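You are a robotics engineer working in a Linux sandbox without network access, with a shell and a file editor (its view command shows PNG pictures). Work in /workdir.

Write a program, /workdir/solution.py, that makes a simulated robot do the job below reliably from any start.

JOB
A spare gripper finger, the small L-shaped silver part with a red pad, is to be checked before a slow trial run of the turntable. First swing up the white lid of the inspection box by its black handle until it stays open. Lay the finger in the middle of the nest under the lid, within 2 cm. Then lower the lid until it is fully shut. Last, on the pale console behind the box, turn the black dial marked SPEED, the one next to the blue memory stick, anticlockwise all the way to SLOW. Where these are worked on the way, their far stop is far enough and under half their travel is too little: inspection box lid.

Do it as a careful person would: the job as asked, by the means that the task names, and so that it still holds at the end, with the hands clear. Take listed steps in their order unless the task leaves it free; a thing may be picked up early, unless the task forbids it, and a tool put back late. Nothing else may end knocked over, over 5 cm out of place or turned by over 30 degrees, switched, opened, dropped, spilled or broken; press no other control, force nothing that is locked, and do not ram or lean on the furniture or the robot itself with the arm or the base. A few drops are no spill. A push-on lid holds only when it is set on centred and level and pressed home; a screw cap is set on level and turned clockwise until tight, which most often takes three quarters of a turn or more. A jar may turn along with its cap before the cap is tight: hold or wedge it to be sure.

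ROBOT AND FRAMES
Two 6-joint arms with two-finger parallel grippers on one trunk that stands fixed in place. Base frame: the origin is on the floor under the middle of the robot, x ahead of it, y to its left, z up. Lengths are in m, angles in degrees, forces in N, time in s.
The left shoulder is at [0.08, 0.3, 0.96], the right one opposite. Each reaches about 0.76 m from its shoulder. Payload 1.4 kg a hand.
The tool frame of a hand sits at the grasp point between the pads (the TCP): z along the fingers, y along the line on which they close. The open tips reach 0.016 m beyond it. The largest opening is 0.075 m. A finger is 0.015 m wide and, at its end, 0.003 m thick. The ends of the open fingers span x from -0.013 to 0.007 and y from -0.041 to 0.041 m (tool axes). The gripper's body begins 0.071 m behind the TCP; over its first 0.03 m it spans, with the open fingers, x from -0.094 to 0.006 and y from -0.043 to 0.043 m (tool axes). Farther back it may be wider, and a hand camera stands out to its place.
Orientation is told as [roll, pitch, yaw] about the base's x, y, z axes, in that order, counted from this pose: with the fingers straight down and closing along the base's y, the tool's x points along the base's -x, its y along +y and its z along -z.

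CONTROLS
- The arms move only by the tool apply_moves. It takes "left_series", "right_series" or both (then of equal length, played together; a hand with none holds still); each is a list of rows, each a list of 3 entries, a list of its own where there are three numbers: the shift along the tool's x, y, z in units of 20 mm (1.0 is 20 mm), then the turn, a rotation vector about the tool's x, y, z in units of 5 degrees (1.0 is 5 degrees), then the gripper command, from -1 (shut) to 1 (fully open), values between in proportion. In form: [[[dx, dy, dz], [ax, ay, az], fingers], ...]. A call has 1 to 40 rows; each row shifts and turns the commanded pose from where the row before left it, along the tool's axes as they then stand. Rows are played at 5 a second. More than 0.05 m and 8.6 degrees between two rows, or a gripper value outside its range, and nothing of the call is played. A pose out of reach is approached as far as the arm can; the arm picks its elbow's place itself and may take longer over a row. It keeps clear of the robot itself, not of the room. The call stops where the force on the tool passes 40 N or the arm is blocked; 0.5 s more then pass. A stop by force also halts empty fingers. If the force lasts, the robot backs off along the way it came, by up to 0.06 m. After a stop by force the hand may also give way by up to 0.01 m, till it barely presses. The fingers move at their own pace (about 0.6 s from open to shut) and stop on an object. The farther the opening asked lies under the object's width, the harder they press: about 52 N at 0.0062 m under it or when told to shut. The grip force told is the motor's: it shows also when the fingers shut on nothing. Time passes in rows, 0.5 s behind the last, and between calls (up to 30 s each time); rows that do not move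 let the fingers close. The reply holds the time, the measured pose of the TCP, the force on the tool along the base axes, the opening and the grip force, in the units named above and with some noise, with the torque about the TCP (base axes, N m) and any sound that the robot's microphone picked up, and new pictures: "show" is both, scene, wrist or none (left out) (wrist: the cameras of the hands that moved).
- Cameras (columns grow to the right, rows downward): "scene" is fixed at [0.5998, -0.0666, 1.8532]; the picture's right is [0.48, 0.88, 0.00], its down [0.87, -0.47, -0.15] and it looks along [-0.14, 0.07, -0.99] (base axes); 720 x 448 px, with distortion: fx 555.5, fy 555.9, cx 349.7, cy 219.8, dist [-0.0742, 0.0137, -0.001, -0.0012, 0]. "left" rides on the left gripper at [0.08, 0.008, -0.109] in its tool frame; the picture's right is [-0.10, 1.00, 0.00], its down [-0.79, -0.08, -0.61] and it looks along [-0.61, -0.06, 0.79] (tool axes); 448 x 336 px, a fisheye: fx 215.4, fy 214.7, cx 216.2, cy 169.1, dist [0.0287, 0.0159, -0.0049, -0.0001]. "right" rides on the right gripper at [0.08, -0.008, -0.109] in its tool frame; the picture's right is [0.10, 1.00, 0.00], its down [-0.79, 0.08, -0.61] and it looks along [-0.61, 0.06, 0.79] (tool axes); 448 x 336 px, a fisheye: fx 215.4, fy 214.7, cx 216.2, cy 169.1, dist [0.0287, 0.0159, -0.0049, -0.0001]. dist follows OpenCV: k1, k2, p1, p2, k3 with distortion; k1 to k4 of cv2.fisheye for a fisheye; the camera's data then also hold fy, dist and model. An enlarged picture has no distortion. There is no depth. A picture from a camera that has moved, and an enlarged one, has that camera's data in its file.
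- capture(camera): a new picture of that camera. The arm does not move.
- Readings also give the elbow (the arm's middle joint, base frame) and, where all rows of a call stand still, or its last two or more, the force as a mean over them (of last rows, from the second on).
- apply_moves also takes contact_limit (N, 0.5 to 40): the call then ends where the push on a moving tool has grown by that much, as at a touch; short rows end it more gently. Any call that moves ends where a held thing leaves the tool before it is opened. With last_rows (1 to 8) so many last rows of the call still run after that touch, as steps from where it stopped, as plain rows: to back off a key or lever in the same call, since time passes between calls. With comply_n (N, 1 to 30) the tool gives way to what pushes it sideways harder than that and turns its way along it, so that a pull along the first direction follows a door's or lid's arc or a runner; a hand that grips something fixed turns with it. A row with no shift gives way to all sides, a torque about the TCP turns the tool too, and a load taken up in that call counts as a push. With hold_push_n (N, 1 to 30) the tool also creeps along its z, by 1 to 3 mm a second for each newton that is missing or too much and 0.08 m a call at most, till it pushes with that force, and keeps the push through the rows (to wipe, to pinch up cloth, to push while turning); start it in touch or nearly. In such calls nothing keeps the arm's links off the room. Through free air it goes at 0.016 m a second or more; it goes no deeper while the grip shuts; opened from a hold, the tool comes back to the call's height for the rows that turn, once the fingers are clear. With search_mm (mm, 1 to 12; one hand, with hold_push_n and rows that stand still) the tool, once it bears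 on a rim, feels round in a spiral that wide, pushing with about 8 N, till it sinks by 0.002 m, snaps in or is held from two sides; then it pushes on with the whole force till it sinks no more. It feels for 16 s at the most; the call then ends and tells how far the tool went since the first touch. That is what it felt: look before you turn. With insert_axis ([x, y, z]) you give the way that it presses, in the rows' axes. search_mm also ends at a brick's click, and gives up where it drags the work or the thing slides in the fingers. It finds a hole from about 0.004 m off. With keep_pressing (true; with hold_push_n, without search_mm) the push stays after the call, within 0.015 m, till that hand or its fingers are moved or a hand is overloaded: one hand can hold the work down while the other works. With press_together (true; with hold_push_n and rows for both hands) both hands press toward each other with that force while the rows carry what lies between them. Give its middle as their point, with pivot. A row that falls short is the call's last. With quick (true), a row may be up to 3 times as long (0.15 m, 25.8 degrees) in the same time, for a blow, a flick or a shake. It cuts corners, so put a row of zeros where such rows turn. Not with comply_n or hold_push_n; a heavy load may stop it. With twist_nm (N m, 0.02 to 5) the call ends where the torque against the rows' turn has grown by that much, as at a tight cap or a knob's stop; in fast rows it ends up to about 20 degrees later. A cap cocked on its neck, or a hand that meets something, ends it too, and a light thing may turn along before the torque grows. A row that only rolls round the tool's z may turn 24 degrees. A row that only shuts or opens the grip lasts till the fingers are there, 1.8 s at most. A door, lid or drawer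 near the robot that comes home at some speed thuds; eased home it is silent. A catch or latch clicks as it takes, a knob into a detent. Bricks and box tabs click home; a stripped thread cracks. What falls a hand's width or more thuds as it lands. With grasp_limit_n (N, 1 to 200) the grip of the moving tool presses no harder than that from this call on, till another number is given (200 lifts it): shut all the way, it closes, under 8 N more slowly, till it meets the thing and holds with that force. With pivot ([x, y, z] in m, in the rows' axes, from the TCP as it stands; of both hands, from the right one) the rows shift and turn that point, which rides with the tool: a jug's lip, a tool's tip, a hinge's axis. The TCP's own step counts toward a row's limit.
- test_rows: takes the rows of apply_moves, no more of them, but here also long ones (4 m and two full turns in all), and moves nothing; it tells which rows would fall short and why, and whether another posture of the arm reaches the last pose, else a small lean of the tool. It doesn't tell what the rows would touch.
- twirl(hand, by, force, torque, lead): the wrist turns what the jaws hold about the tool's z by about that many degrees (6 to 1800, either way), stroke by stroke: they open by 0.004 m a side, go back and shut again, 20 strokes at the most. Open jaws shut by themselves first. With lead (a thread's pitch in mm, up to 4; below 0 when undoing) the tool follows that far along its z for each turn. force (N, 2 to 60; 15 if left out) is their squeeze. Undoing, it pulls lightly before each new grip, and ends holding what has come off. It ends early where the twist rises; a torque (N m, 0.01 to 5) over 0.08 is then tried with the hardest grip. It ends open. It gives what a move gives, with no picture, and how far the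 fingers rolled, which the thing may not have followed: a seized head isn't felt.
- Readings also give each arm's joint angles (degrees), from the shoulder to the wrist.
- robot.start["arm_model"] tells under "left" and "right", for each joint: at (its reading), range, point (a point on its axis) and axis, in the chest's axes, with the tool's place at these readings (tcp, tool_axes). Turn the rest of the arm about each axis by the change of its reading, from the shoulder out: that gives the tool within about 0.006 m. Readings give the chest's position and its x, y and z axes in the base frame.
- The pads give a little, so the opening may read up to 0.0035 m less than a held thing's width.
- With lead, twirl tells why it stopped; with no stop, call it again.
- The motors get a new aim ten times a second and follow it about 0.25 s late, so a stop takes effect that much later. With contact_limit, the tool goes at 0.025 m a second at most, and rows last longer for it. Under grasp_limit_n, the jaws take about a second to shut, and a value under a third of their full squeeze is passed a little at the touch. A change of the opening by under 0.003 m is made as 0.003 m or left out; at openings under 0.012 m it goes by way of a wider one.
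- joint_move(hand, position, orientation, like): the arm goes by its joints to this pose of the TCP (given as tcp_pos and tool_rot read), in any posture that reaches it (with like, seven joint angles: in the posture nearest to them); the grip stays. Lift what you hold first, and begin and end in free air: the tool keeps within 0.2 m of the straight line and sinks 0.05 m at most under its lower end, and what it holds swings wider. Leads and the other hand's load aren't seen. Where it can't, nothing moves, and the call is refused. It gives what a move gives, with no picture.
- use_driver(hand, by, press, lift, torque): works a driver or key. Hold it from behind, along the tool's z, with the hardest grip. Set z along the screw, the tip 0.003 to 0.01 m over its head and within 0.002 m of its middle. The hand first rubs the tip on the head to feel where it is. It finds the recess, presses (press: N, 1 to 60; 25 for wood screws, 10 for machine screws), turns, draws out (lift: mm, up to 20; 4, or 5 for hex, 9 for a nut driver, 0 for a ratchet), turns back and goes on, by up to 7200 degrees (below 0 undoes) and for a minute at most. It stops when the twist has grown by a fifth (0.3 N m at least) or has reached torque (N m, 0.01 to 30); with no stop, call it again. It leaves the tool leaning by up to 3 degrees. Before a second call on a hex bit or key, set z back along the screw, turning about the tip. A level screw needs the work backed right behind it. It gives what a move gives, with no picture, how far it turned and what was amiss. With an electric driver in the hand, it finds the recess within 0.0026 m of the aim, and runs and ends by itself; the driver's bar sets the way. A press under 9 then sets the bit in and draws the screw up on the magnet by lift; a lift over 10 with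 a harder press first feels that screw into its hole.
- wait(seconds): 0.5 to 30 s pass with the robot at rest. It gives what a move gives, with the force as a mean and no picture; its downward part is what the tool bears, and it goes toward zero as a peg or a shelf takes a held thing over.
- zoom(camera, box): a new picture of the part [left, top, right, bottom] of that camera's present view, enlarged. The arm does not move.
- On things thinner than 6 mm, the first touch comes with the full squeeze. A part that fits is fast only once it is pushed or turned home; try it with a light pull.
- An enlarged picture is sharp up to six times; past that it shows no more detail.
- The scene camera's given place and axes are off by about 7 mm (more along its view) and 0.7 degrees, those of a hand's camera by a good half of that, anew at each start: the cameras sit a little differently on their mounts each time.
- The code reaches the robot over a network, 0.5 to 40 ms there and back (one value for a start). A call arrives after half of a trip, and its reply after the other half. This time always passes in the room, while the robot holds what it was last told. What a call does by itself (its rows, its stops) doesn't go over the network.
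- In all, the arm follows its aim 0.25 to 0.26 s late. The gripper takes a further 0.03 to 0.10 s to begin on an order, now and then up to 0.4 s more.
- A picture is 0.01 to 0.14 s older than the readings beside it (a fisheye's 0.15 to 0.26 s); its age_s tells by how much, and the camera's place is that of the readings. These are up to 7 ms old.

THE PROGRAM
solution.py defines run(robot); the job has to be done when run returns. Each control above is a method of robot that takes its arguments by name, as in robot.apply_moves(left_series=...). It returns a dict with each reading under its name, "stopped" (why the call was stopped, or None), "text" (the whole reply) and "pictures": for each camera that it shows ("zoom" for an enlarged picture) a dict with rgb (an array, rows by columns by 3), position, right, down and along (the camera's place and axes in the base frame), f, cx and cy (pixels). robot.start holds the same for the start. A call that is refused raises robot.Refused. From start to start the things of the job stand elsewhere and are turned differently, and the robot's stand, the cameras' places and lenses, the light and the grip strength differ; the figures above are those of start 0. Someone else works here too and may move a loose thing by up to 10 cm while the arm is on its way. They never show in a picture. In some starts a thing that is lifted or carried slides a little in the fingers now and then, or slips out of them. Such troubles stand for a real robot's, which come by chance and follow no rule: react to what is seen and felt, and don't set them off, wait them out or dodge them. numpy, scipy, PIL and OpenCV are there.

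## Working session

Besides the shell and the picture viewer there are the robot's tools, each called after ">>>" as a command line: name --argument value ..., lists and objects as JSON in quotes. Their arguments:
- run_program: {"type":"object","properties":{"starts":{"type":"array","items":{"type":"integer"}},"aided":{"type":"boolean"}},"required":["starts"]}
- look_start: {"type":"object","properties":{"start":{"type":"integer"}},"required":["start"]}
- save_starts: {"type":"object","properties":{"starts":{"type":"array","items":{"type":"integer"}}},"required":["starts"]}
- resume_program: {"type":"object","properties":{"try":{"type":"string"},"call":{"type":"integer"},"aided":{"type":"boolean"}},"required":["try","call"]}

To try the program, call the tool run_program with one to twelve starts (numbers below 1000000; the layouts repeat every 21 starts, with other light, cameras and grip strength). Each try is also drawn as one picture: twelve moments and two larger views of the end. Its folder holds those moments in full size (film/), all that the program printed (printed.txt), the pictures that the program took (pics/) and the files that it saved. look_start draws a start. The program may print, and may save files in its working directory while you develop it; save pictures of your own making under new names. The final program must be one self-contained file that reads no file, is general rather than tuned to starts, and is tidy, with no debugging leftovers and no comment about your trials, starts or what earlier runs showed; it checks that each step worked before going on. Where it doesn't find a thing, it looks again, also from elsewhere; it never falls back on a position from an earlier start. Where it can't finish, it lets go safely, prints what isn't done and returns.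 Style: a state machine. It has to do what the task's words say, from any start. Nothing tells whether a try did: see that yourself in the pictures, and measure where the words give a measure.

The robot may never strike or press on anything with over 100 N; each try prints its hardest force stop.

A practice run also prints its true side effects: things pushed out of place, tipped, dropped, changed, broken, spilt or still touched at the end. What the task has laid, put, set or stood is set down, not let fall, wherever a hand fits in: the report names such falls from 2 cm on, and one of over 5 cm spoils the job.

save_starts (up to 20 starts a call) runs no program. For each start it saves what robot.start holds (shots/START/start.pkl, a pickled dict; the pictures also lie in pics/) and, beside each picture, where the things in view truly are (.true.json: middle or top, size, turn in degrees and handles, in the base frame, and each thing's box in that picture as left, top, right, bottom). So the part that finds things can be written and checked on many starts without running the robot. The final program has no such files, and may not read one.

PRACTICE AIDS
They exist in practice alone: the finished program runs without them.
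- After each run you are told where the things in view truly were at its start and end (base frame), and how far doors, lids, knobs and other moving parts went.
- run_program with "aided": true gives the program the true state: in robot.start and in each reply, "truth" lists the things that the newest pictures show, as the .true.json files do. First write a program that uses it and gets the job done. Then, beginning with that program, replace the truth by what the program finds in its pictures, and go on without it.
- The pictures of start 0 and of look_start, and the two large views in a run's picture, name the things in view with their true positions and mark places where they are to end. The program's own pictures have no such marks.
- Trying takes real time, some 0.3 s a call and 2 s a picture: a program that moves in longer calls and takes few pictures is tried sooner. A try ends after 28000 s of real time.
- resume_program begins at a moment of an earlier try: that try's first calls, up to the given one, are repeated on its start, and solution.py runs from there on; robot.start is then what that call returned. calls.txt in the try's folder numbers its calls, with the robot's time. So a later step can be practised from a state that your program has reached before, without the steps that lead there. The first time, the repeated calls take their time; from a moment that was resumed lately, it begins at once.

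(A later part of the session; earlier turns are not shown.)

```bash
cd /workdir && cat src/d_vision.py src/e_find.py
```

```text
# ---------------------------------------------------------------- cameras and outlines


class View:
    """A picture with its camera. The pose is the camera's, as the robot tells it."""

    def __init__(self, picture):
        self.rgb = picture["rgb"]
        left, _, right = np.linalg.svd(np.column_stack([picture[k] for k in ("right", "down", "along")]))
        self.pose = pose(picture["position"], left @ right)
        self.focal = np.array([picture["f"], picture.get("fy", picture["f"])])
        self.centre = np.array([picture["cx"], picture["cy"]]) - 0.5
        self.model, self.dist = picture.get("model"), picture.get("dist")
        self.blind = np.zeros(self.rgb.shape[:2], np.uint8)
        self._slopes = {}

    def pixels(self, points):
        """Where points in the camera's frame appear; far outside if they can't be seen."""
        depth = np.maximum(points[..., 2:], 1e-3)
        flat, k = points[..., :2] / depth, self.dist
        square = (flat**2).sum(axis=-1, keepdims=True)
        if self.model == "fisheye":
            angle = np.arctan(np.sqrt(square) + 1e-9)
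            bent = np.polyval([k[3], k[2], k[1], k[0], 1], angle**2)
            flat = np.where(angle > 1.12, 9.0, flat * angle * bent / np.sqrt(square + 1e-18))
        elif self.model == "radial":
            skew = 2 * flat * (flat @ [k[3], k[2]])[..., None] + square * np.array([k[3], k[2]])
            flat = np.where(square > 2, 9.0, flat * np.polyval([k[4], k[1], k[0], 1], square) + skew)
        return np.clip(flat * self.focal + self.centre, -9999, 9999)

    def rays(self, pixels):
        """Directions in the camera's frame that lead to these pixels."""
        pixels = np.reshape(pixels, (-1, 2))
        flat = np.clip((pixels - self.centre) / self.focal, -1.1, 1.1)
        for _ in range(30):
            flat = flat + (pixels - self.pixels(np.c_[flat, np.ones(len(flat))])).clip(-20, 20) / self.focal
        return np.c_[flat, np.ones(len(flat))]

    def on_level(self, pixels, camera, height):
        """Where the rays through these pixels meet a level plane; nan if they don't."""
        rays = self.rays(pixels) @ camera[:3, :3].T
        length = (height - camera[2, 3]) / np.where(rays[:, 2:] < -0.05, rays[:, 2:], np.nan)
        return camera[:3, 3] + length * rays

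    def spots(self, colour):
        """Middles and areas of the patches of a colour, judged against the picture's own cast."""
        smooth = cv2.GaussianBlur(self.rgb, (0, 0), 0.7) + 10.0
        tone = np.log(smooth / np.median(smooth[smooth.sum(axis=2) >= np.median(smooth.sum(axis=2))], axis=0))
        red, green, blue = cv2.split(tone)
        mask = {"red": (red - green > 0.30) & (green - blue < 0.5 * (red - green)),
                "orange": (red - green > 0.12) & (green - blue > 0.5),
                "green": (green - red > 0.35) & (green - blue > 0.2),
                "blue": (blue - red > 0.55) & (blue - green > 0.3)}[colour]
        _, _, stats, middles = cv2.connectedComponentsWithStats((mask & (self.blind == 0)).astype(np.uint8))
        return middles[1:], stats[1:, cv2.CC_STAT_AREA]

    def sees(self, pixels, margin=3):
        height, width = self.blind.shape
        inside = ((pixels >= margin) & (pixels < [width - 1 - margin, height - 1 - margin])).all(axis=-1)
        return inside & (sample(self.blind, pixels) == 0)

    def slopes(self, blur):
        """Gradients of brightness and of two colour contrasts, as (rows, columns, 3, 2)."""
        if blur not in self._slopes:
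            tone = np.log(self.rgb + 0.25 * np.median(self.rgb) + 8).astype(np.float32)
            red, green, blue = cv2.split(cv2.GaussianBlur(tone, (0, 0), blur))
            planes = cv2.merge([(red + green + blue) / 3, (red - green) / 2, (red + green) / 4 - blue / 2])
            self._slopes[blur] = np.stack([cv2.Sobel(planes, cv2.CV_32F, 1, 0), cv2.Sobel(planes, cv2.CV_32F, 0, 1)],
                                          axis=-1) * (blur + 0.7) / 8
        return self._slopes[blur]


def sample(image, pixels):
    index = np.rint(pixels).astype(int)
    return image[np.clip(index[..., 1], 0, image.shape[0] - 1), np.clip(index[..., 0], 0, image.shape[1] - 1)]


def sample_smoothly(image, pixels):
    """The image's values between its pixels, for a table of places."""
    planes = image.reshape(*image.shape[:2], -1)
    where = pixels.astype(np.float32)
    values = [cv2.remap(np.ascontiguousarray(planes[..., k]), where, None, cv2.INTER_LINEAR,
                        borderMode=cv2.BORDER_REPLICATE) for k in range(planes.shape[2])]
    return np.stack(values, axis=-1).reshape(pixels.shape[:-1] + image.shape[2:])


# An outline is an array with a row for each point on an edge: its place, the edge's direction,
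# a direction across the edge toward its darker side (zero if not known), and a weight.

def edge(start, end, darker=(0, 0, 0), weight=1.0, spacing=0.005):
    start, end = np.array(start, float), np.array(end, float)
    count = max(2, round(np.linalg.norm(end - start) / spacing))
    places = start + (np.arange(count)[:, None] + 0.5) / count * (end - start)
    return np.hstack([places, np.tile(np.r_[unit(end - start), darker, weight], (count, 1))])


def circle(x, y, z, radius, dark=0, weight=1.0, count=14):
    """A level circle; dark is 1 if it is darker inside, -1 if outside."""
    angles = np.arange(count) * 2 * np.pi / count
    out = np.c_[np.cos(angles), np.sin(angles), np.zeros(count)]
    return np.c_[[x, y, z] + radius * out, np.cross([0, 0, 1], out), -dark * out, np.full(count, weight)]


def knob(x, y, foot, top, radius, eye, dark=0, weight=1.0):
    """The rim of a short upright cylinder, as seen from the eye."""
    rim = circle(x, y, top, radius, dark, weight)
    rim[((rim[:, :2] - [x, y]) * (eye[:2] - rim[:, :2])).sum(axis=1) > 0, 2] = foot
    return rim


def polygon(corners, z, dark=0, weight=1.0, spacing=0.005):
    """A level polygon with its corners anticlockwise."""
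    corners = np.c_[corners, np.full(len(corners), z)]
    return np.vstack([edge(a, b, dark * np.cross([0, 0, 1], unit(b - a)), weight, spacing)
                      for a, b in zip(corners, np.roll(corners, -1, axis=0))])


def rectangle(x0, x1, y0, y1, z, dark=0, weight=1.0, spacing=0.005):
    return polygon([(x0, y0), (x1, y0), (x1, y1), (x0, y1)], z, dark, weight, spacing)


def rod(start, end, radius, eye, weight=1.0, spacing=0.004):
    """The two sides of a dark round rod, as seen from the eye."""
    start, end = np.array(start, float), np.array(end, float)
    across = unit(np.cross(end - start, start - eye))
    return np.vstack([edge(start + way * radius * across, end + way * radius * across, -way * across, weight, spacing)
                      for way in (-1, 1)])


def block_edges(x0, x1, y0, y1, z0, z1, eye, rounding=0.0, dark=0, weight=1.0, spacing=0.008):
    """The edges of a block that show from the eye; dark tells of its rim against what lies behind."""
    ends, found = np.array([[x0, x1], [y0, y1], [z0, z1]]), []
    for along, (high_a, high_b) in product(range(3), product((0, 1), repeat=2)):
        a, b = (along + 1) % 3, (along + 2) % 3
        out_a, out_b = np.eye(3)[a] * (2 * high_a - 1), np.eye(3)[b] * (2 * high_b - 1)
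        axis = np.eye(3)[a] * ends[a, high_a] + np.eye(3)[b] * ends[b, high_b]
        facing = [(eye - axis) @ out > 0 for out in (out_a, out_b)]
        if not any(facing):
            continue
        axis -= rounding * (out_a + out_b)
        out = unit(out_a + out_b)
        if not all(facing):
            across = unit(np.cross(np.eye(3)[along], axis - eye))
            out = across * np.sign(across @ out)
        start, end = (axis + rounding * out + np.eye(3)[along] * (ends[along, k] + (1 - 2 * k) * rounding)
                      for k in (0, 1))
        found.append(edge(start, end, -dark * out * (not all(facing)), weight, spacing))
    return np.vstack(found)


def moved(frame, outline):
    axes = frame[:3, :3].T
    return np.c_[carry(frame, outline[:, :3]), outline[:, 3:6] @ axes, outline[:, 6:9] @ axes, outline[:, 9]]


def unhidden(outline, eye, things):
    hidden = np.any([hidden_by(solid, eye, outline[:, :3]) for solid in things], axis=0)
    return outline[~hidden]


def lid_outline(eye, angle):
    frame = lid_frame(angle)
    eye = carry(inv(frame), eye)
    y, z = HANDLE[1:]
    handle = np.vstack([rod((-0.035, y, z), (0.035, y, z), 0.0048, eye, 1.5)]
                       + [rod((x, y, 0.890), (x, y, 0.911), 0.0048, eye, 1.5) for x in (-0.045, 0.045)])
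    return moved(frame, np.vstack([block_edges(*LID, eye, 0.0015, weight=0.6), unhidden(handle, eye, [block(*LID)])]))


def cell_outline(eye, lid_angle):
    """The edges of the box's base, the console and the bench that show from the eye."""
    parts = [
        block_edges(-0.0848, 0.0848, -0.081, 0.1155, BENCH_TOP - 0.0015, BASE_TOP, eye, 0.0015, dark=1),
        rectangle(-0.005, 0.073, 0.0778, 0.1017, 0.830, dark=1, weight=0.6),
        knob(-0.050, 0.087, BASE_TOP, 0.8335, 0.0106, eye, dark=-1, weight=1.5),
        block_edges(*CONSOLE, eye, weight=0.6, spacing=0.012),
        rectangle(0.120, 0.2305, -0.229, -0.195, 0.861, dark=1, weight=0.6, spacing=0.012),
        block_edges(-0.084, -0.0565, -0.333, -0.311, CONSOLE_TOP, 0.8745, eye, dark=1, weight=0.6, spacing=0.005),
        block_edges(-0.079, -0.061, -0.3264, -0.3176, 0.8745, 0.9188, eye, 0.001, weight=0.6, spacing=0.006),
        rod((0.0503, -0.084, 0.812), (0.0503, -0.165, 0.812), 0.0048, eye, 0.6, 0.008),
        edge((-0.1297, -0.33, BENCH_TOP), (-0.1297, 0.32, BENCH_TOP), (-1, 0, 0), 0.6, 0.016),
    ]
    parts += [circle(x, y, 0.830, 0.0038, -1, 0.6, 8) for x in (-0.0795, 0.0795) for y in (-0.0482, 0.0678)]
    parts += [knob(x, -0.211, 0.863, 0.865, 0.011, eye, dark=1, weight=1.5) for x in (-0.062, -0.010, 0.094)]
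    parts += [knob(x, DIAL[1], 0.861, 0.8675, 0.0134, eye, dark=1, weight=0.6) for x in (DIAL[0], 0.074, 0.151)]
    if lid_angle > 45:
        (x0, y0), (x1, y1) = NEST[:2] - NEST_HALF, NEST[:2] + NEST_HALF
        parts.append(rectangle(x0, x1, y0, y1, BASE_TOP, dark=-1, weight=0.4))
    things = solids(lid_angle)
    return unhidden(np.vstack(parts), eye, [things[name] for name in ("base", "console", "stick", "lid")])


def whole_outline(eye, lid_angle):
    things = solids(lid_angle)
    return np.vstack([cell_outline(eye, lid_angle),
                      unhidden(lid_outline(eye, lid_angle), eye, [things["base"], things["console"]])])


class Match:
    """An outline laid over a view. Poses are those of the outline's frame in the camera's."""

    def __init__(self, view, outline, frame):
        outline = outline[view.sees(view.pixels(carry(frame, outline[:, :3])))]
        self.view, self.places, self.weights = view, outline[:, :3], outline[:, 9]
        self.signed = np.any(outline[:, 6:9] != 0, axis=1)
        self.pixels, ahead, dark = (view.pixels(carry(frame, self.places + 0.001 * way))
                                    for way in (0, outline[:, 3:6], outline[:, 6:9]))
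        normals = unit((ahead - self.pixels)[:, ::-1] * [1, -1])
        to_dark = (normals * (dark - self.pixels)).sum(axis=1, keepdims=True) > 0
        self.normals = np.where(to_dark, -normals, normals).astype(np.float32)

    def response(self, slopes):
        """How much like the edges that are sought these gradients are (0 to 1), and how strong."""
        across = slopes[..., 0] * self.normals[:, :1] + slopes[..., 1] * self.normals[:, 1:]
        across[..., 0] *= (across[..., 0] > 0) | ~self.signed
        power = np.einsum("...k,...k", across, across)
        return (power / (np.einsum("...kl,...kl", slopes, slopes) + 0.015**2)) ** 2, power

    def scores(self, frames, blur):
        """How well the outline fits at each of some poses near its own."""
        out = []
        for some in np.array_split(frames, 1 + len(frames) * len(self.places) // 30000):
            pixels = self.view.pixels(carry(some, self.places))
            likeness, _ = self.response(sample(self.view.slopes(blur), pixels))
            out.append(likeness @ self.weights / (self.weights.sum() + 1e-9))
        return np.concatenate(out)

    def edges_near(self, reach, blur):
        """For each point the best edge within reach along its normal, and the trust in it."""
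        offsets = np.arange(-reach, reach + 0.01, 0.25)[:, None]
        probes = self.pixels + offsets[:, None] * self.normals
        likeness, power = self.response(sample_smoothly(self.view.slopes(blur), probes))
        peak = np.zeros(power.shape, bool)
        peak[1:-1] = (power[1:-1] >= power[:-2]) & (power[1:-1] > power[2:])
        trust = peak * likeness * self.view.sees(probes, 1)
        best = (trust * np.exp(-0.5 * (offsets / reach) ** 2) * power**0.15).argmax(axis=0), np.arange(len(self.places))
        return probes[best], trust[best]


def fit_outline(view, outline_at, frames_of, spread, coarsest=4.0, tries=1500):
    """Lay an outline on a view: a search from coarse to fine, then least squares on its edges.

    frames_of turns a stack of unknowns into poses of the outline in the camera's frame, and
    outline_at gives the outline for an eye. spread tells how far from zero the unknowns are to be
    expected: one by one, or as their covariance. Returns the unknowns, the share of the outline
    that was found, and the unknowns' new covariance."""
    scale = np.diag(spread) if np.ndim(spread) == 1 else np.linalg.cholesky(spread)
    size, random = len(scale), np.random.default_rng(0)

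    def frames_at(guesses):
        return frames_of(np.atleast_2d(guesses) @ scale.T)

    def outline_for(guess):
        return outline_at(inv(frames_at(guess)[0])[:3, 3])

    def misses(match, guess, targets):
        """How far the points lie off their targets, and how that changes with the unknowns."""
        pixels = view.pixels(carry(frames_at(guess + 1e-3 * np.eye(size + 1, size, -1)), match.places))
        across = ((pixels - targets) * match.normals).sum(axis=-1)
        return across[0], (across[1:] - across[0]).T * 1e3

    def refine(guess):
        for reach in (4.0, 3.0, 3.0, 2.0, 2.0):
            match = Match(view, outline, frames_at(guess)[0])
            if len(match.places) < 12:
                return guess, 0.0, np.eye(size)
            targets, trust = match.edges_near(reach, 0.8)
            for _ in range(3):
                miss, slope = misses(match, guess, targets)
                weights = match.weights * trust / (1 + (miss / (0.35 * reach)) ** 2) ** 2
                normal = slope.T @ (weights[:, None] * slope) + np.eye(size)
                guess = guess - np.linalg.solve(normal, slope.T @ (weights * miss) + guess)
        return guess, weights.sum() / match.weights.sum(), np.linalg.inv(normal)

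    pool = np.zeros((1, size))
    for blur, stride in ((coarsest, 99.0), (coarsest, coarsest), (2.5, 2.0), (1.5, 1.3), (1.5, 0.9), (0.8, 0.6)):
        match = Match(view, outline_for(pool[0]), frames_at(pool[0])[0])
        _, slope = misses(match, pool[0], match.pixels)
        strides = np.linalg.cholesky(np.linalg.inv(slope.T @ slope / (max(len(slope), 1) * stride**2) + 0.7 * np.eye(size)))
        pool = np.vstack([pool, pool[random.integers(len(pool), size=tries)] + random.standard_normal((tries, size)) @ strides.T])
        pool = pool[np.argsort(0.002 * (pool**2).sum(axis=1) - match.scores(frames_at(pool), blur))[:20]]
    outline = outline_for(pool[0])
    guess, share, doubt = max(map(refine, [*pool[:10:3], np.zeros(size)]), key=lambda fit: fit[1])
    return scale @ guess, share, scale @ doubt @ scale.T


def mask_own_hand(view, tool, opening):
    """Mark what the jaws and the hand's body cover in a hand camera's view."""
    to_camera = inv(view.pose) @ tool
    body = np.array(list(product((0.008, -0.1), (-0.05, 0.0, 0.05), (-0.055, -0.085))))
    for points in (jaw_points(-1, opening), jaw_points(1, opening), body):
        seen = carry(to_camera, points)
        seen[:, 2] = np.maximum(seen[:, 2], 0.5 * np.linalg.norm(seen[:, :2], axis=1))
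        cv2.fillConvexPoly(view.blind, cv2.convexHull(np.rint(view.pixels(seen)).astype(np.int32)), 1)
    view.blind = cv2.dilate(view.blind, np.ones((13, 13), np.uint8))


# ---------------------------------------------------------------- finding things

COLOUR_MARKS = [("orange", (-0.050, 0.087, 0.834)), ("blue", (-0.010, -0.211, 0.866)),
                ("blue", (-0.070, -0.322, 0.900)), ("green", (0.094, -0.211, 0.866)),
                ("red", (0.272, -0.211, 0.900)), ("red", (0.223, -0.322, 0.880))]


def flat_nudge(steps):
    """Poses for a stack of shifts along x and y and turns about z."""
    return nudge(np.c_[steps[:, :2], np.zeros((len(steps), 3)), steps[:, 2]])


def guess_cell(view):
    """The cell's pose from pairs of coloured controls, or None."""
    found = []
    for colour, mark in COLOUR_MARKS:
        middles, areas = view.spots(colour)
        largest = [k for k in np.argsort(-areas)[:8] if areas[k] >= 8]
        places = view.on_level(middles[largest], view.pose, mark[2])
        found += [(np.array(mark), place) for place in places if np.isfinite(place).all()]
    guesses = []
    for (mark_a, place_a), (mark_b, place_b) in combinations(found, 2):
        drawn, seen = (mark_b - mark_a)[:2], (place_b - place_a)[:2]
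        if np.linalg.norm(drawn) > 0.09 and abs(np.linalg.norm(seen) / np.linalg.norm(drawn) - 1) < 0.12:
            axes = rot("z", np.degrees(np.arctan2(seen[1], seen[0]) - np.arctan2(drawn[1], drawn[0])))
            cell = pose((place_a + place_b - axes @ (mark_a + mark_b)) / 2, axes)
            agreeing = {tuple(mark) for mark, place in found if np.linalg.norm(carry(cell, mark) - place) < 0.025}
            frame = inv(view.pose) @ cell
            match = Match(view, whole_outline(inv(frame)[:3, 3], 0.0), frame)
            guesses.append((len(agreeing) + 5 * match.scores(frame[None], 2.5)[0], cell))
    return max(guesses, key=lambda guess: guess[0])[1] if guesses else None


def fit_scene(view, cell, lid_angle):
    """Fit the cell to a view of the fixed camera. Returns the cell's pose, the camera's pose in
    the cell, and the share of the outline that was found."""
    def frames_of(steps):
        return nudge(steps[:, 3:]) @ inv(view.pose) @ cell @ flat_nudge(steps[:, :3])

    spread = [0.012, 0.012, 0.02, 0.004, 0.004, 0.010, 0.008, 0.008, 0.008]
    steps, share, _ = fit_outline(view, lambda eye: whole_outline(eye, lid_angle), frames_of, spread, 2.5, 700)
    return cell @ flat_nudge(steps[None, :3])[0], inv(frames_of(steps[None])[0]), share


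# The spare finger in its own frame: origin in its middle, x along its long leg toward the
# padded end, the foot toward -y.
FINGER_CORNERS = np.array([(-0.0275, -0.0148), (-0.0183, -0.0148), (-0.014, 0.0033), (0.0275, 0.0033),
                           (0.0275, 0.011), (0.0125, 0.015), (-0.0275, 0.015)])
FINGER_HOLES = [(-0.022, 0.0072), (-0.0228, -0.007)]
FINGER_HALF = 0.008
FINGER_PAD = np.array([0.017, 0.0018, 0.0])
FINGER_BLOCKS = [block(-0.0275, 0.0275, 0.0033, 0.011, -FINGER_HALF, FINGER_HALF),
                 block(-0.0275, 0.0125, 0.0033, 0.015, -FINGER_HALF, FINGER_HALF),
                 block(-0.0275, -0.0183, -0.0148, 0.015, -FINGER_HALF, FINGER_HALF)]
# The ways it can rest: on either flat side, or on the back of its long leg.
FINGER_RESTS = [pose((0, 0, FINGER_HALF)), pose((0, 0, FINGER_HALF), rot("x", 180)),
                pose((0, 0, 0.015), rot("x", -90))]


def finger_outline(eye):
    near = FINGER_HALF * np.sign(eye[2])
    parts = [polygon(FINGER_CORNERS, near, spacing=0.003), polygon(FINGER_CORNERS, -near, weight=0.5, spacing=0.003),
             block_edges(0.008, 0.026, 0.0005, 0.0034, -0.006, 0.006, eye, dark=1, spacing=0.003)]
    parts += [edge((x, y, -FINGER_HALF), (x, y, FINGER_HALF), spacing=0.003) for x, y in FINGER_CORNERS[[0, 1, 3, 4, 6]]]
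    parts += [circle(x, y, near, 0.002, dark=1, weight=1.5, count=8) for x, y in FINGER_HOLES]
    outline = np.vstack(parts)
    hidden = np.any([hidden_by(solid, eye, outline[:, :3], 0.0004) for solid in FINGER_BLOCKS], axis=0)
    return outline[~hidden]


def jaw_outline():
    """The rims of the fully open jaws as their own hand's camera sees them, in the tool frame."""
    parts = []
    for way in (-1, 1):
        rim = [(0.006, way * y, z) for y, z in ((0.0405, 0.015), (0.0453, -0.0114), (0.0594, -0.0448))]
        parts += [edge(a, b, (0, -way, 0), spacing=0.003) for a, b in zip(rim, rim[1:])]
        parts += [edge((-0.0085, way * 0.0375, 0.0103), (-0.0352, way * 0.0375, -0.0297), (0, way, 0), spacing=0.004),
                  edge((0.006, way * 0.0385, 0.0156), (0.006, way * 0.0402, 0.0156), (0, 0, -1))]
    return np.vstack(parts)


def fit_lid(view, camera, expected):
    """The lid's angle in a view, or None. Other angles are tried if it isn't as expected."""
    def fit_near(angle):
        steps, share, _ = fit_outline(view, lambda eye: lid_outline(eye, 0.0),
                                      lambda steps: inv(camera) @ lid_frame(angle + steps), [5.0], tries=60)
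        return share, float(np.clip(angle + steps[0], 0, LID_TRAVEL))

    share, angle = fit_near(expected)
    if share < 0.3:
        share, angle = max([(share, angle)] + [fit_near(other) for other in np.linspace(0, LID_TRAVEL, 8)])
    note('   lid %.1f share %.2f' % (angle, share))  # DEBUG
    return angle if share > 0.2 else None


def dial_frame(setting):
    """The dial's pose at a setting in degrees clockwise from SLOW; x is along its pointer."""
    return pose(DIAL, rot("z", SLOW_HEADING - setting))


def dial_outline(eye):
    top = DIAL_TOP - DIAL[2]
    return np.vstack([block_edges(-0.01875, 0.01875, -0.00425, 0.00425, -0.011, top, eye, 0.001, dark=1, spacing=0.002),
                      rectangle(0.004, 0.0175, -0.00115, 0.00115, top, dark=-1, weight=2.0, spacing=0.002)])


def fit_dial(view, camera):
    """The dial's setting in a view, or None."""
    def fit_near(setting):
        frame = inv(camera) @ dial_frame(setting)
        steps, share, _ = fit_outline(view, dial_outline, lambda steps: frame @ flat_nudge(steps),
                                      [0.002, 0.002, 0.15], 2.5, 200)
        return share, setting - np.degrees(steps[2])

    share, setting = max(fit_near(setting) for setting in (0, 25, 50, 75, 100))
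    note('   dial %.1f share %.2f' % (setting, share))  # DEBUG
    return setting if share > 0.2 else None


def support_height(place):
    """Height of what a thing at this place in the cell rests on."""
    if (np.abs(place[:2] - NEST[:2]) < NEST_HALF).all():
        return NEST[2]
    return BASE_TOP if distance_to(solids(0.0)["base"], np.r_[place[:2], BENCH_TOP + 0.01]) < 0 else BENCH_TOP


def fit_finger(view, camera, guess, spread=(0.003, 0.003, 0.08)):
    """Fit the finger's place and heading to a view, from a guess of its pose in the cell."""
    middle, axes = pose(guess[:3, 3]), pose(axes=guess[:3, :3])
    steps, share, _ = fit_outline(view, finger_outline, lambda steps: inv(camera) @ middle @ flat_nudge(steps) @ axes,
                                  spread, 2.5, 250)
    return middle @ flat_nudge(steps[None])[0] @ axes, share


def red_places(view, camera):
    """Places on the bench or the box where a small red patch shows, the largest first."""
    middles, areas = view.spots("red")
    places = []
    for middle, area in sorted(zip(middles, areas), key=lambda spot: -spot[1]):
        for height in (BENCH_TOP, NEST[2], BASE_TOP):
            place = view.on_level(middle, camera, height + FINGER_HALF)[0]
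            if not np.isfinite(place).all() or support_height(place) != height:
                continue
            size = area * (np.linalg.norm(place - camera[:3, 3]) / view.focal[0]) ** 2
            if size < 4e-4 and -0.14 < place[0] < 0.45 and -0.17 < place[1] < 0.40:
                places.append(place)
    return places


def search_finger(view, camera, places):
    """The finger's pose with its pad at one of these places, and the share of its outline found."""
    guesses = []
    for place, rest in product(places, FINGER_RESTS):
        for sector in range(0, 360, 30):
            axes = rot("z", sector + np.arange(-12, 13, 6.0)[:, None]) @ rest[:3, :3]
            middles = place - axes @ FINGER_PAD
            middles[:, 2] = support_height(place) + rest[2, 3]
            shifts = pose([(x, y, 0) for x, y in product((-0.002, 0, 0.002), repeat=2)])
            poses = (shifts[:, None] @ pose(middles, axes)).reshape(-1, 4, 4)
            frames = inv(camera) @ poses
            match = Match(view, finger_outline(inv(frames[22])[:3, 3]), frames[22])
            if len(match.places) > 40:
                scores = match.scores(frames, 2.0)
                guesses.append((scores.max(), poses[scores.argmax()]))
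    best = sorted(guesses, key=lambda guess: -guess[0])[:5]
    return max((fit_finger(view, camera, guess) for _, guess in best), key=lambda fit: fit[1], default=(None, 0.0))
```

```bash
cd /workdir && cat src/f_hand.py src/g_plans.py
```

```text
# ---------------------------------------------------------------- one hand

LOOK_SHARE = 0.27


class Trouble(Exception):
    """A step did not go as it should."""


def zoom_on(robot, name, view, camera, target, size):
    """A new, enlarged picture of that much of the cell around the target."""
    seen = carry(inv(camera), target)
    whole = np.array(view.blind.shape[::-1])
    half = np.minimum(size / 2 * view.focal[0] / np.linalg.norm(seen) * whole / whole[1], whole / 2)
    middle = np.clip(view.pixels(seen), half, whole - half)
    box = np.rint(np.r_[middle - half, middle + half]).astype(int).tolist()
    tile = View(robot.zoom(camera=name, box=box)["pictures"]["zoom"])
    tile.pose = view.pose
    return tile


class Hand:
    """Moves one arm. Goals are true tool poses in the cell frame.

    Each joint's reading is off by a little. The hand's camera measures these offsets together
    with the cell's pose. Each joint also trails its aim by friction and play, so the aim leads it."""

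    # How far the offsets (degrees) and the cell's pose (m, m, rad) are in doubt at first, and how
    # much the offsets change from one posture to the next.
    FIRST_DOUBT = np.diag([0.7, 0.8, 1.0, 1.2, 1.3, 4.0, 0.009, 0.009, 0.01]) ** 2
    DRIFT = np.diag([0.10, 0.15, 0.15, 0.25, 0.25, 0.3, 0.0003, 0.0003, 0.0005]) ** 2

    def __init__(self, robot, side):
        self.robot, self.side = robot, side
        self.note(robot.start)
        self.aim, self.trend, self.grip = self.tool, np.zeros(6), MAX_OPENING
        self.cell, self.offsets, self.doubt, self.measured = None, np.zeros(6), self.FIRST_DOUBT, False
        self.mount, self.mount_share = np.eye(4), 0.35

    def note(self, reply):
        self.tool = pose(reply[f"{self.side}_tcp_pos"], rot("xyz", reply[f"{self.side}_tool_rot"]) @ DOWN)
        self.reading = solve_joints(self.side, self.tool)[0][0]
        self.opening = reply[f"{self.side}_opening"]
        self.reply = reply  # DEBUG

    @property
    def joints(self):
        return self.reading + self.offsets - PLAY * self.trend

    def where(self):
        return inv(self.cell) @ link_frames(self.side, self.joints)[3][0]

    def joints_for(self, goals):
        return solve_joints(self.side, self.cell @ goals, self.offsets)

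    def gaps(self, joints, things, opening=None, spare_jaws=()):
        return clearance(self.side, joints, self.grip if opening is None else opening, self.cell, things, spare_jaws)

    def play(self, aims, **options):
        """Send aims in the base frame as rows."""
        rows = []
        for aim in aims:
            for between in line_between(self.aim, aim, 0.045, 8.0):
                step, self.aim = step_of(inv(self.aim) @ between), between
                rows.append([(step[:3] / 0.02).tolist(), (np.degrees(step[3:]) / 5).tolist(),
                             2 * self.grip / MAX_OPENING - 1])
        for first in range(0, len(rows), 40):
            reply = self.robot.apply_moves(**{f"{self.side}_series": rows[first:first + 40]}, **options)
            self.note(reply)
            if reply["stopped"]:
                self.aim, self.trend = self.tool, np.zeros(6)
                raise Trouble(f"the {self.side} arm was stopped: {reply['stopped']}")

    def drive(self, way, free=True):
        """Follow joint angles. In free air, where the arm comes to rest tells where its aim lies."""
        aims, before = [], self.joints
        for joints in way:
            moving = np.abs(joints - before) > 0.05
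            self.trend = np.where(moving, np.sign(joints - before), self.trend)
            before = np.where(moving, joints, before)
            aims.append(joints - self.offsets + (FRICTION + PLAY) * self.trend)
        self.play(link_frames(self.side, aims + aims[-1:])[3])
        if free:
            self.aim = link_frames(self.side, self.reading + FRICTION * self.trend)[3][0]

    def follow(self, goals, free=True):
        joints, spare = self.joints_for(goals)
        if spare.min() < -0.015:
            raise Trouble(f"the way is out of the {self.side} arm's reach")
        self.drive(joints, free)

    def slide_to(self, goal, step=0.01, free=True):
        self.follow(line_between(self.where(), goal, step, 4.0), free)

    def miss(self, goal):
        return np.linalg.norm(goal[:3, 3] - self.where()[:3, 3])

    def settle(self, goal, within=0.0012):
        for _ in range(3):
            if self.miss(goal) > within:
                self.slide_to(goal)

    def approach(self, goal):
        """Go straight to a goal between things, slowly at the end."""
        start = self.where()
        self.slide_to(start @ nudge(0.75 * step_of(inv(start) @ goal)))
        self.slide_to(goal, 0.005)
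        if self.miss(goal) < 0.007:
            self.settle(goal)
        if self.miss(goal) > 0.004:
            raise Trouble(f"something is in the {self.side} hand's way")

    def relax(self):
        """Take the strain off whatever the hand presses on."""
        self.trend = np.zeros(6)
        self.play([self.tool])

    def set_grip(self, opening, squeeze=None):
        self.grip = opening
        self.play([self.aim] * 2, **({} if squeeze is None else {"grasp_limit_n": squeeze}))

    def route_to(self, goal, things):
        """Joint angles along a clear way to the goal's joint angles."""
        start, random = self.joints, np.random.default_rng(0)
        low = np.maximum(JOINT_LOW + self.offsets + 2, [-180, -20, 20, -180, -180, -180])
        high = JOINT_HIGH + self.offsets - 2

        def spread_out(stops, step):
            legs = [np.linspace(a, b, 2 + int(np.abs((b - a) * [1.6, 1.6, 1.2, 1, 1, 0.8]).max() / step))[1:]
                    for a, b in zip(stops, stops[1:])]
            return np.vstack(legs)

        def judge(vias):
            way = spread_out([start, *vias, goal], 5.0)
            gaps = self.gaps(way, things)
            return 0.02 * len(way) + (np.maximum(0.03 - gaps, 0) ** 2).sum() / 0.015**2, gaps.min(), vias

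        straight = np.linspace(start, goal, 4)[1:3]
        best = judge(straight)
        if best[1] < 0.025:
            for lift, bend, near in product((6, 14, 24), (0, 15, 30), (0.0, 1.0)):
                vias = np.array([start, goal]) * near + straight * (1 - near) + [0, -lift - bend / 2, bend, -bend / 2, 0, 0]
                best = min(best, judge(np.clip(vias, low, high)), key=lambda way: way[0])
            for width in np.geomspace(14, 3, 60):
                vias = np.clip(best[2] + width * random.standard_normal((2, 6)) * [0.5, 0.5, 1, 1, 1, 1], low, high)
                best = min(best, judge(vias), key=lambda way: way[0])
        if best[1] < min(0.004, self.gaps([start, goal], things).min() - 0.002):
            raise Trouble(f"no clear way for the {self.side} arm")
        return spread_out([start, *best[2], goal], 5.0)

    def travel(self, goal, things):
        self.drive(self.route_to(self.joints_for(goal)[0][0], things))

    def park(self, things):
        self.grip = MAX_OPENING
        if np.abs(self.joints - PARKED).max() > 3:
            self.drive(self.route_to(PARKED, things))

    def view(self):
        """A picture of the hand's camera, taken at rest, with the hand itself masked."""
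        self.note(self.robot.wait(seconds=0.5))
        view = View(self.robot.capture(camera=self.side)["pictures"][self.side])
        in_tool = inv(self.tool) @ view.pose
        if self.opening > MAX_OPENING - 0.001:
            steps, share, _ = fit_outline(view, lambda eye: jaw_outline(), lambda steps: inv(in_tool @ nudge(steps)),
                                          [0.0025] * 3 + [0.004] * 3)
            if share > self.mount_share:
                self.mount, self.mount_share = nudge(steps), share
        view.pose = view.pose @ self.mount
        mask_own_hand(view, self.tool, self.opening)
        return view

    def zoom(self, view, target, size):
        tile = zoom_on(self.robot, self.side, view, self.camera(view), target, size)
        mask_own_hand(tile, self.tool, self.opening)
        return tile

    def camera(self, view):
        """The true pose in the cell of the camera that has just taken this view."""
        return self.where() @ inv(self.tool) @ view.pose

    def look(self, outline_at):
        """Measure where the hand truly is from the edges that its camera sees. Returns the view."""
        view = self.view()
        from_tool = inv(view.pose) @ self.tool

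        def frames_of(steps):
            tools = link_frames(self.side, self.joints + steps[:, :6])[3]
            return from_tool @ inv(tools) @ self.cell @ flat_nudge(steps[:, 6:])

        steps, share, doubt = fit_outline(view, outline_at, frames_of, self.doubt + self.DRIFT,
                                          tries=800 if self.measured else 3000)
        keep('look', self.side, view, self.tool, self.joints, self.cell, steps, share, self.opening, frames_of(steps[None])[0], frames_of(0 * steps[None])[0])  # DEBUG
        before = self.where()  # DEBUG
        if share > LOOK_SHARE:
            self.offsets, self.cell = self.offsets + steps[:6], self.cell @ flat_nudge(steps[None, 6:])[0]
            self.doubt, self.measured = doubt, True
        note('   look', self.side, 'moved', ((self.where() - before)[:3, 3] * 1000).round(1), 'dq', self.offsets.round(1), 'share %.2f mount %.2f' % (share, self.mount_share))  # DEBUG
        if not self.measured:
            raise Trouble(f"the {self.side} camera does not make out the box and the console")
        return view

    def choose(self, paths, costs, stages, wanted_gap=0.012, to_beat=np.inf):
        """The cheapest of some paths (paths, stages, 4, 4) that is in reach and clear.

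        Each stage is (solids, opening, solids that the jaws may touch). Returns index and cost."""
        joints, spare = self.joints_for(paths)
        joints, spare = joints.reshape(len(paths), -1, 6), spare.reshape(len(paths), -1).min(axis=1)
        costs = np.where(spare > 0.003, costs + (np.maximum(0.02 - spare, 0) / 0.011) ** 2, np.inf)
        best = (None, to_beat)
        order = np.argsort(costs)[:np.isfinite(costs).sum()]
        for first in range(0, min(len(order), 3000), 150):
            some = order[first:first + 150]
            if costs[some[0]] >= best[1]:
                break
            gap = np.min([self.gaps(joints[some, k], *stage) for k, stage in enumerate(stages)], axis=0)
            total = np.where(gap > 0, costs[some] + (2 * np.maximum(1 - gap / wanted_gap, 0)) ** 2, np.inf)
            if total.min() < best[1]:
                best = (some[total.argmin()], total.min())
        return best


# ---------------------------------------------------------------- choosing poses


def grid(*ranges):
    """All combinations of the values, as one column vector for each range."""
    return np.array(list(product(*ranges)), float).T[:, :, None]


def look_pose(hand, target, things, distance=0.2):
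    """A clear pose from which the hand's camera has the target in the free part of its picture."""
    heading, pitch, roll, above, reach = grid(range(-90, 91, 15), (5, 20, 35, 50), (-60, -30, 0, 30, 60),
                                              (12, 20, 28), (0.85, 1.0, 1.2))
    axes = rot("z", heading) @ rot("y", -pitch) @ DOWN @ rot("z", roll)
    sight = axes @ rot("y", above - 37.6) @ [0, 0, 1]
    goals = pose(target - reach * distance * sight - axes @ [0.08, 0, -0.109], axes)
    costs = (4 * (1 + sight[:, 2]) + (np.abs(above - 20) / 16 + np.abs(roll) / 120 + 2 * np.abs(reach - 1))[:, 0]
             + np.abs(hand.joints_for(goals)[0][:, 4] - 90) / 60)
    index, _ = hand.choose(goals[:, None], costs, [(things, MAX_OPENING, ())], 0.045)
    if index is None:
        raise Trouble(f"the {hand.side} hand has no place to look from")
    return goals[index]


HANDLE_OPENING = 0.038


def handle_pose(angle, along, pitch, lean_shut, lean_open, back=0.0):
    """The tool on the handle's bar at a lid angle, or drawn back from it.

    The jaws' plane holds the bar. The tool is pitched along it, and leans about it from one angle
    at the shut lid to another at the open lid."""
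    lean = rot("x", -(lean_shut + (lean_open - lean_shut) * angle / LID_TRAVEL))
    on_bar = carry(lid_frame(angle), HANDLE + along * np.array([1.0, 0.0, 0.0]))
    return pose(on_bar + lean @ [-0.4 * back, 0.0, back - 0.003], lean @ rot("y", -pitch) @ DOWN)


def plan_handle(hand):
    """How this hand best holds the handle through the lid's swing, and the cost of it."""
    holds = grid((-0.022, -0.008), range(15, 80, 5), range(-30, 51, 10), range(-60, -19, 10))
    along, pitch, lean_shut, lean_open = holds
    steps = [(0, 0.05), (0, 0), (30, 0), (60, 0), (LID_TRAVEL, 0), (LID_TRAVEL, 0.05)]
    paths = np.stack([handle_pose(angle, *holds, back) for angle, back in steps], axis=1)
    costs = pitch / 30 + np.abs(lean_shut - 30) / 50 + np.abs(lean_open + 45) / 40 - 15 * along
    stages = [(solids(angle), HANDLE_OPENING if angle in (0, LID_TRAVEL) else 0.01, ("handle",)) for angle, _ in steps]
    index, cost = hand.choose(paths, costs[:, 0], stages, 0.010)
    return (None if index is None else holds[:, index, 0]), cost


# Where the finger can be pinched, in its own frame: place, closing axis, width, cost.
PINCHES = [((-0.0225, 0.0, 0.0), (0, 1, 0), 0.030, 0.0), ((0.002, 0.009, 0.0), (0, 1, 0), 0.012, 1.5),
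           ((0.0, 0.007, 0.0), (1, 0, 0), 0.055, 2.0), ((-0.005, 0.009, 0.0), (0, 0, 1), 0.016, 0.0)]
FLOORS = ("bench", "base")
HOVER = pose((0, 0, 0.055))
CARRY_HEIGHT = 0.841  # of the finger's underside, over the box


@dataclass
class Transfer:
    """How the finger goes into the nest: the tool where it takes it and where it lays it down."""
    take: np.ndarray
    lay: np.ndarray
    width: float
    opening: float
    cost: float


def plan_transfer(hand, finger):
    """The best way for this hand to bring the finger into the nest, and the cost of it."""
    support, takes = support_height(finger[:3, 3]), []
    for (place, axis, width, cost), flip, skew, pitch in product(
            PINCHES, (-90, 90), (0, -10, 10, -20, 20), (-15, 0, 10, 20, 25, 30, 35, 40, 43, 46, 49)):
        closing = finger[:3, :3] @ axis
        if abs(closing[2]) < 0.5:
            axes = rot("z", np.degrees(np.arctan2(closing[1], closing[0])) + flip + skew) @ rot("y", -pitch) @ DOWN
            tcp = carry(finger, place) - axes @ [0, 0, 0.010]
            tcp[2] = support + 0.0025 - min((axes @ [x, 0, TIP])[2] for x in (-0.006, 0.007))
            takes.append((pose(tcp, axes), width, cost + (max(pitch, 25) / 40) ** 4 + (skew / 12) ** 2, skew))
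    best = None
    for width, margin in product({take[1] for take in takes}, (0.011, 0.006)):
        tools, _, costs, skews = (np.array(column) for column in zip(*[take for take in takes if take[1] == width]))
        index, heading, aside = grid(range(len(tools)), range(-80, 21, 10), (0.0, 0.004, 0.008))
        index = index[:, 0].astype(int)
        take, turn = tools[index], heading - np.degrees(np.arctan2(-tools[index, 0, 1:2], tools[index, 1, 1:2]))
        middle = NEST + aside * [0, 1, 0] + [0, 0, finger[2, 3] - support]
        lay = pose(middle, rot("z", turn)) @ pose(-finger[:3, 3]) @ take
        laid = pose(middle, rot("z", turn + skews[index, None]) @ finger[:3, :3])
        to_pins = np.min([distance_to(solid, carry(inv(laid), PINS)).min(axis=1) for solid in FINGER_BLOCKS], axis=0)
        total = (costs[index] + (margin < 0.01) + 90 * aside[:, 0] + np.abs((turn[:, 0] + 180) % 360 - 180) / 200
                 + (np.maximum(0.014 - to_pins, 0) / 0.005) ** 2)
        opening, things = min(width + 2 * margin, MAX_OPENING), solids(LID_TRAVEL)
        stages = [(things, opening, FLOORS)] * 2 + [(things, min(width + 0.012, opening), FLOORS)] * 2
        k, cost = hand.choose(np.stack([HOVER @ take, take, HOVER @ lay, lay], axis=1), total, stages, 0.010,
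                              np.inf if best is None else best.cost)
        if k is not None:
            best = Transfer(take[k], lay[k], width, opening, cost)
    return best, np.inf if best is None else best.cost


def carry_path(start, end, below):
    """Tool poses that keep a held thing, whose underside is that far below the TCP, low over
    the bench and just clear of the box."""
    step = step_of(pose(axes=end[:3, :3] @ start[:3, :3].T))
    share = np.linspace(0, 1, 2 + int(max(np.linalg.norm(end[:3, 3] - start[:3, 3]) / 0.012, np.linalg.norm(step) / 0.08)))
    places = start[:3, 3] + share[:, None] * (end[:3, 3] - start[:3, 3])
    things, low = solids(0.0), np.c_[places[:, :2], np.full(len(places), BENCH_TOP)]
    near = np.min([distance_to(things[name], low) for name in ("base", "screws", "plates")], axis=0)
    places[:, 2] = below + np.interp(np.minimum.accumulate(near), [0.055, 0.085], [CARRY_HEIGHT, BENCH_TOP + 0.015])
    return pose(places, nudge(share[:, None] * step)[:, :3, :3] @ start[:3, :3])


DIAL_OPENING = 0.028
DIAL_HOVER = 0.028


def dial_pose(setting, pitch_mid, pitch_slow, lean_mid, lean_slow, back=0.0):
    """The tool on the dial's bar at a setting, or drawn back from it. It is pitched along the bar
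    and leans about it, by angles that change between the middle setting and SLOW."""
    share = setting / 50
    leaning = rot("z", SLOW_HEADING - setting) @ rot("x", lean_slow + (lean_mid - lean_slow) * share)
    axes = leaning @ rot("y", -pitch_slow - (pitch_mid - pitch_slow) * share) @ DOWN
    return pose(DIAL - axes @ [0, 0, 0.009] + leaning @ [0, 0, 0.002 + back], axes)


def plan_dial(hand, setting):
    """How this hand best turns the dial to SLOW, and the cost of it. Where its wrist is short of
    room it comes down askew, so that the closing jaws turn the dial the first part of the way."""
    skew, *hold = grid(range(0, 21, 5), range(10, 56, 5), range(20, 51, 5), range(-10, 41, 5), (-5, 0, 5))
    start = np.maximum(setting - skew, 0)
    steps = [(start, DIAL_HOVER), (start, 0), (start / 2, 0), (0 * start - 8, 0), (0 * start, DIAL_HOVER)]
    paths = np.stack([dial_pose(angle, *hold, back) for angle, back in steps], axis=1)
    costs = sum((value / scale) ** 2 for value, scale in zip(
        (skew, hold[0], hold[0] - hold[1], hold[2], hold[3]), (14, 50, 25, 20, 10)))
    things = {name: solid for name, solid in solids(0.0).items() if name != "dial"}
    stages = [(things, opening, ("console",)) for opening in (DIAL_OPENING, DIAL_OPENING, 0.009, 0.009, DIAL_OPENING)]
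    index, cost = hand.choose(paths, costs[:, 0], stages)
    return (None if index is None else np.r_[start[index], [values[index, 0] for values in hold]]), cost
```

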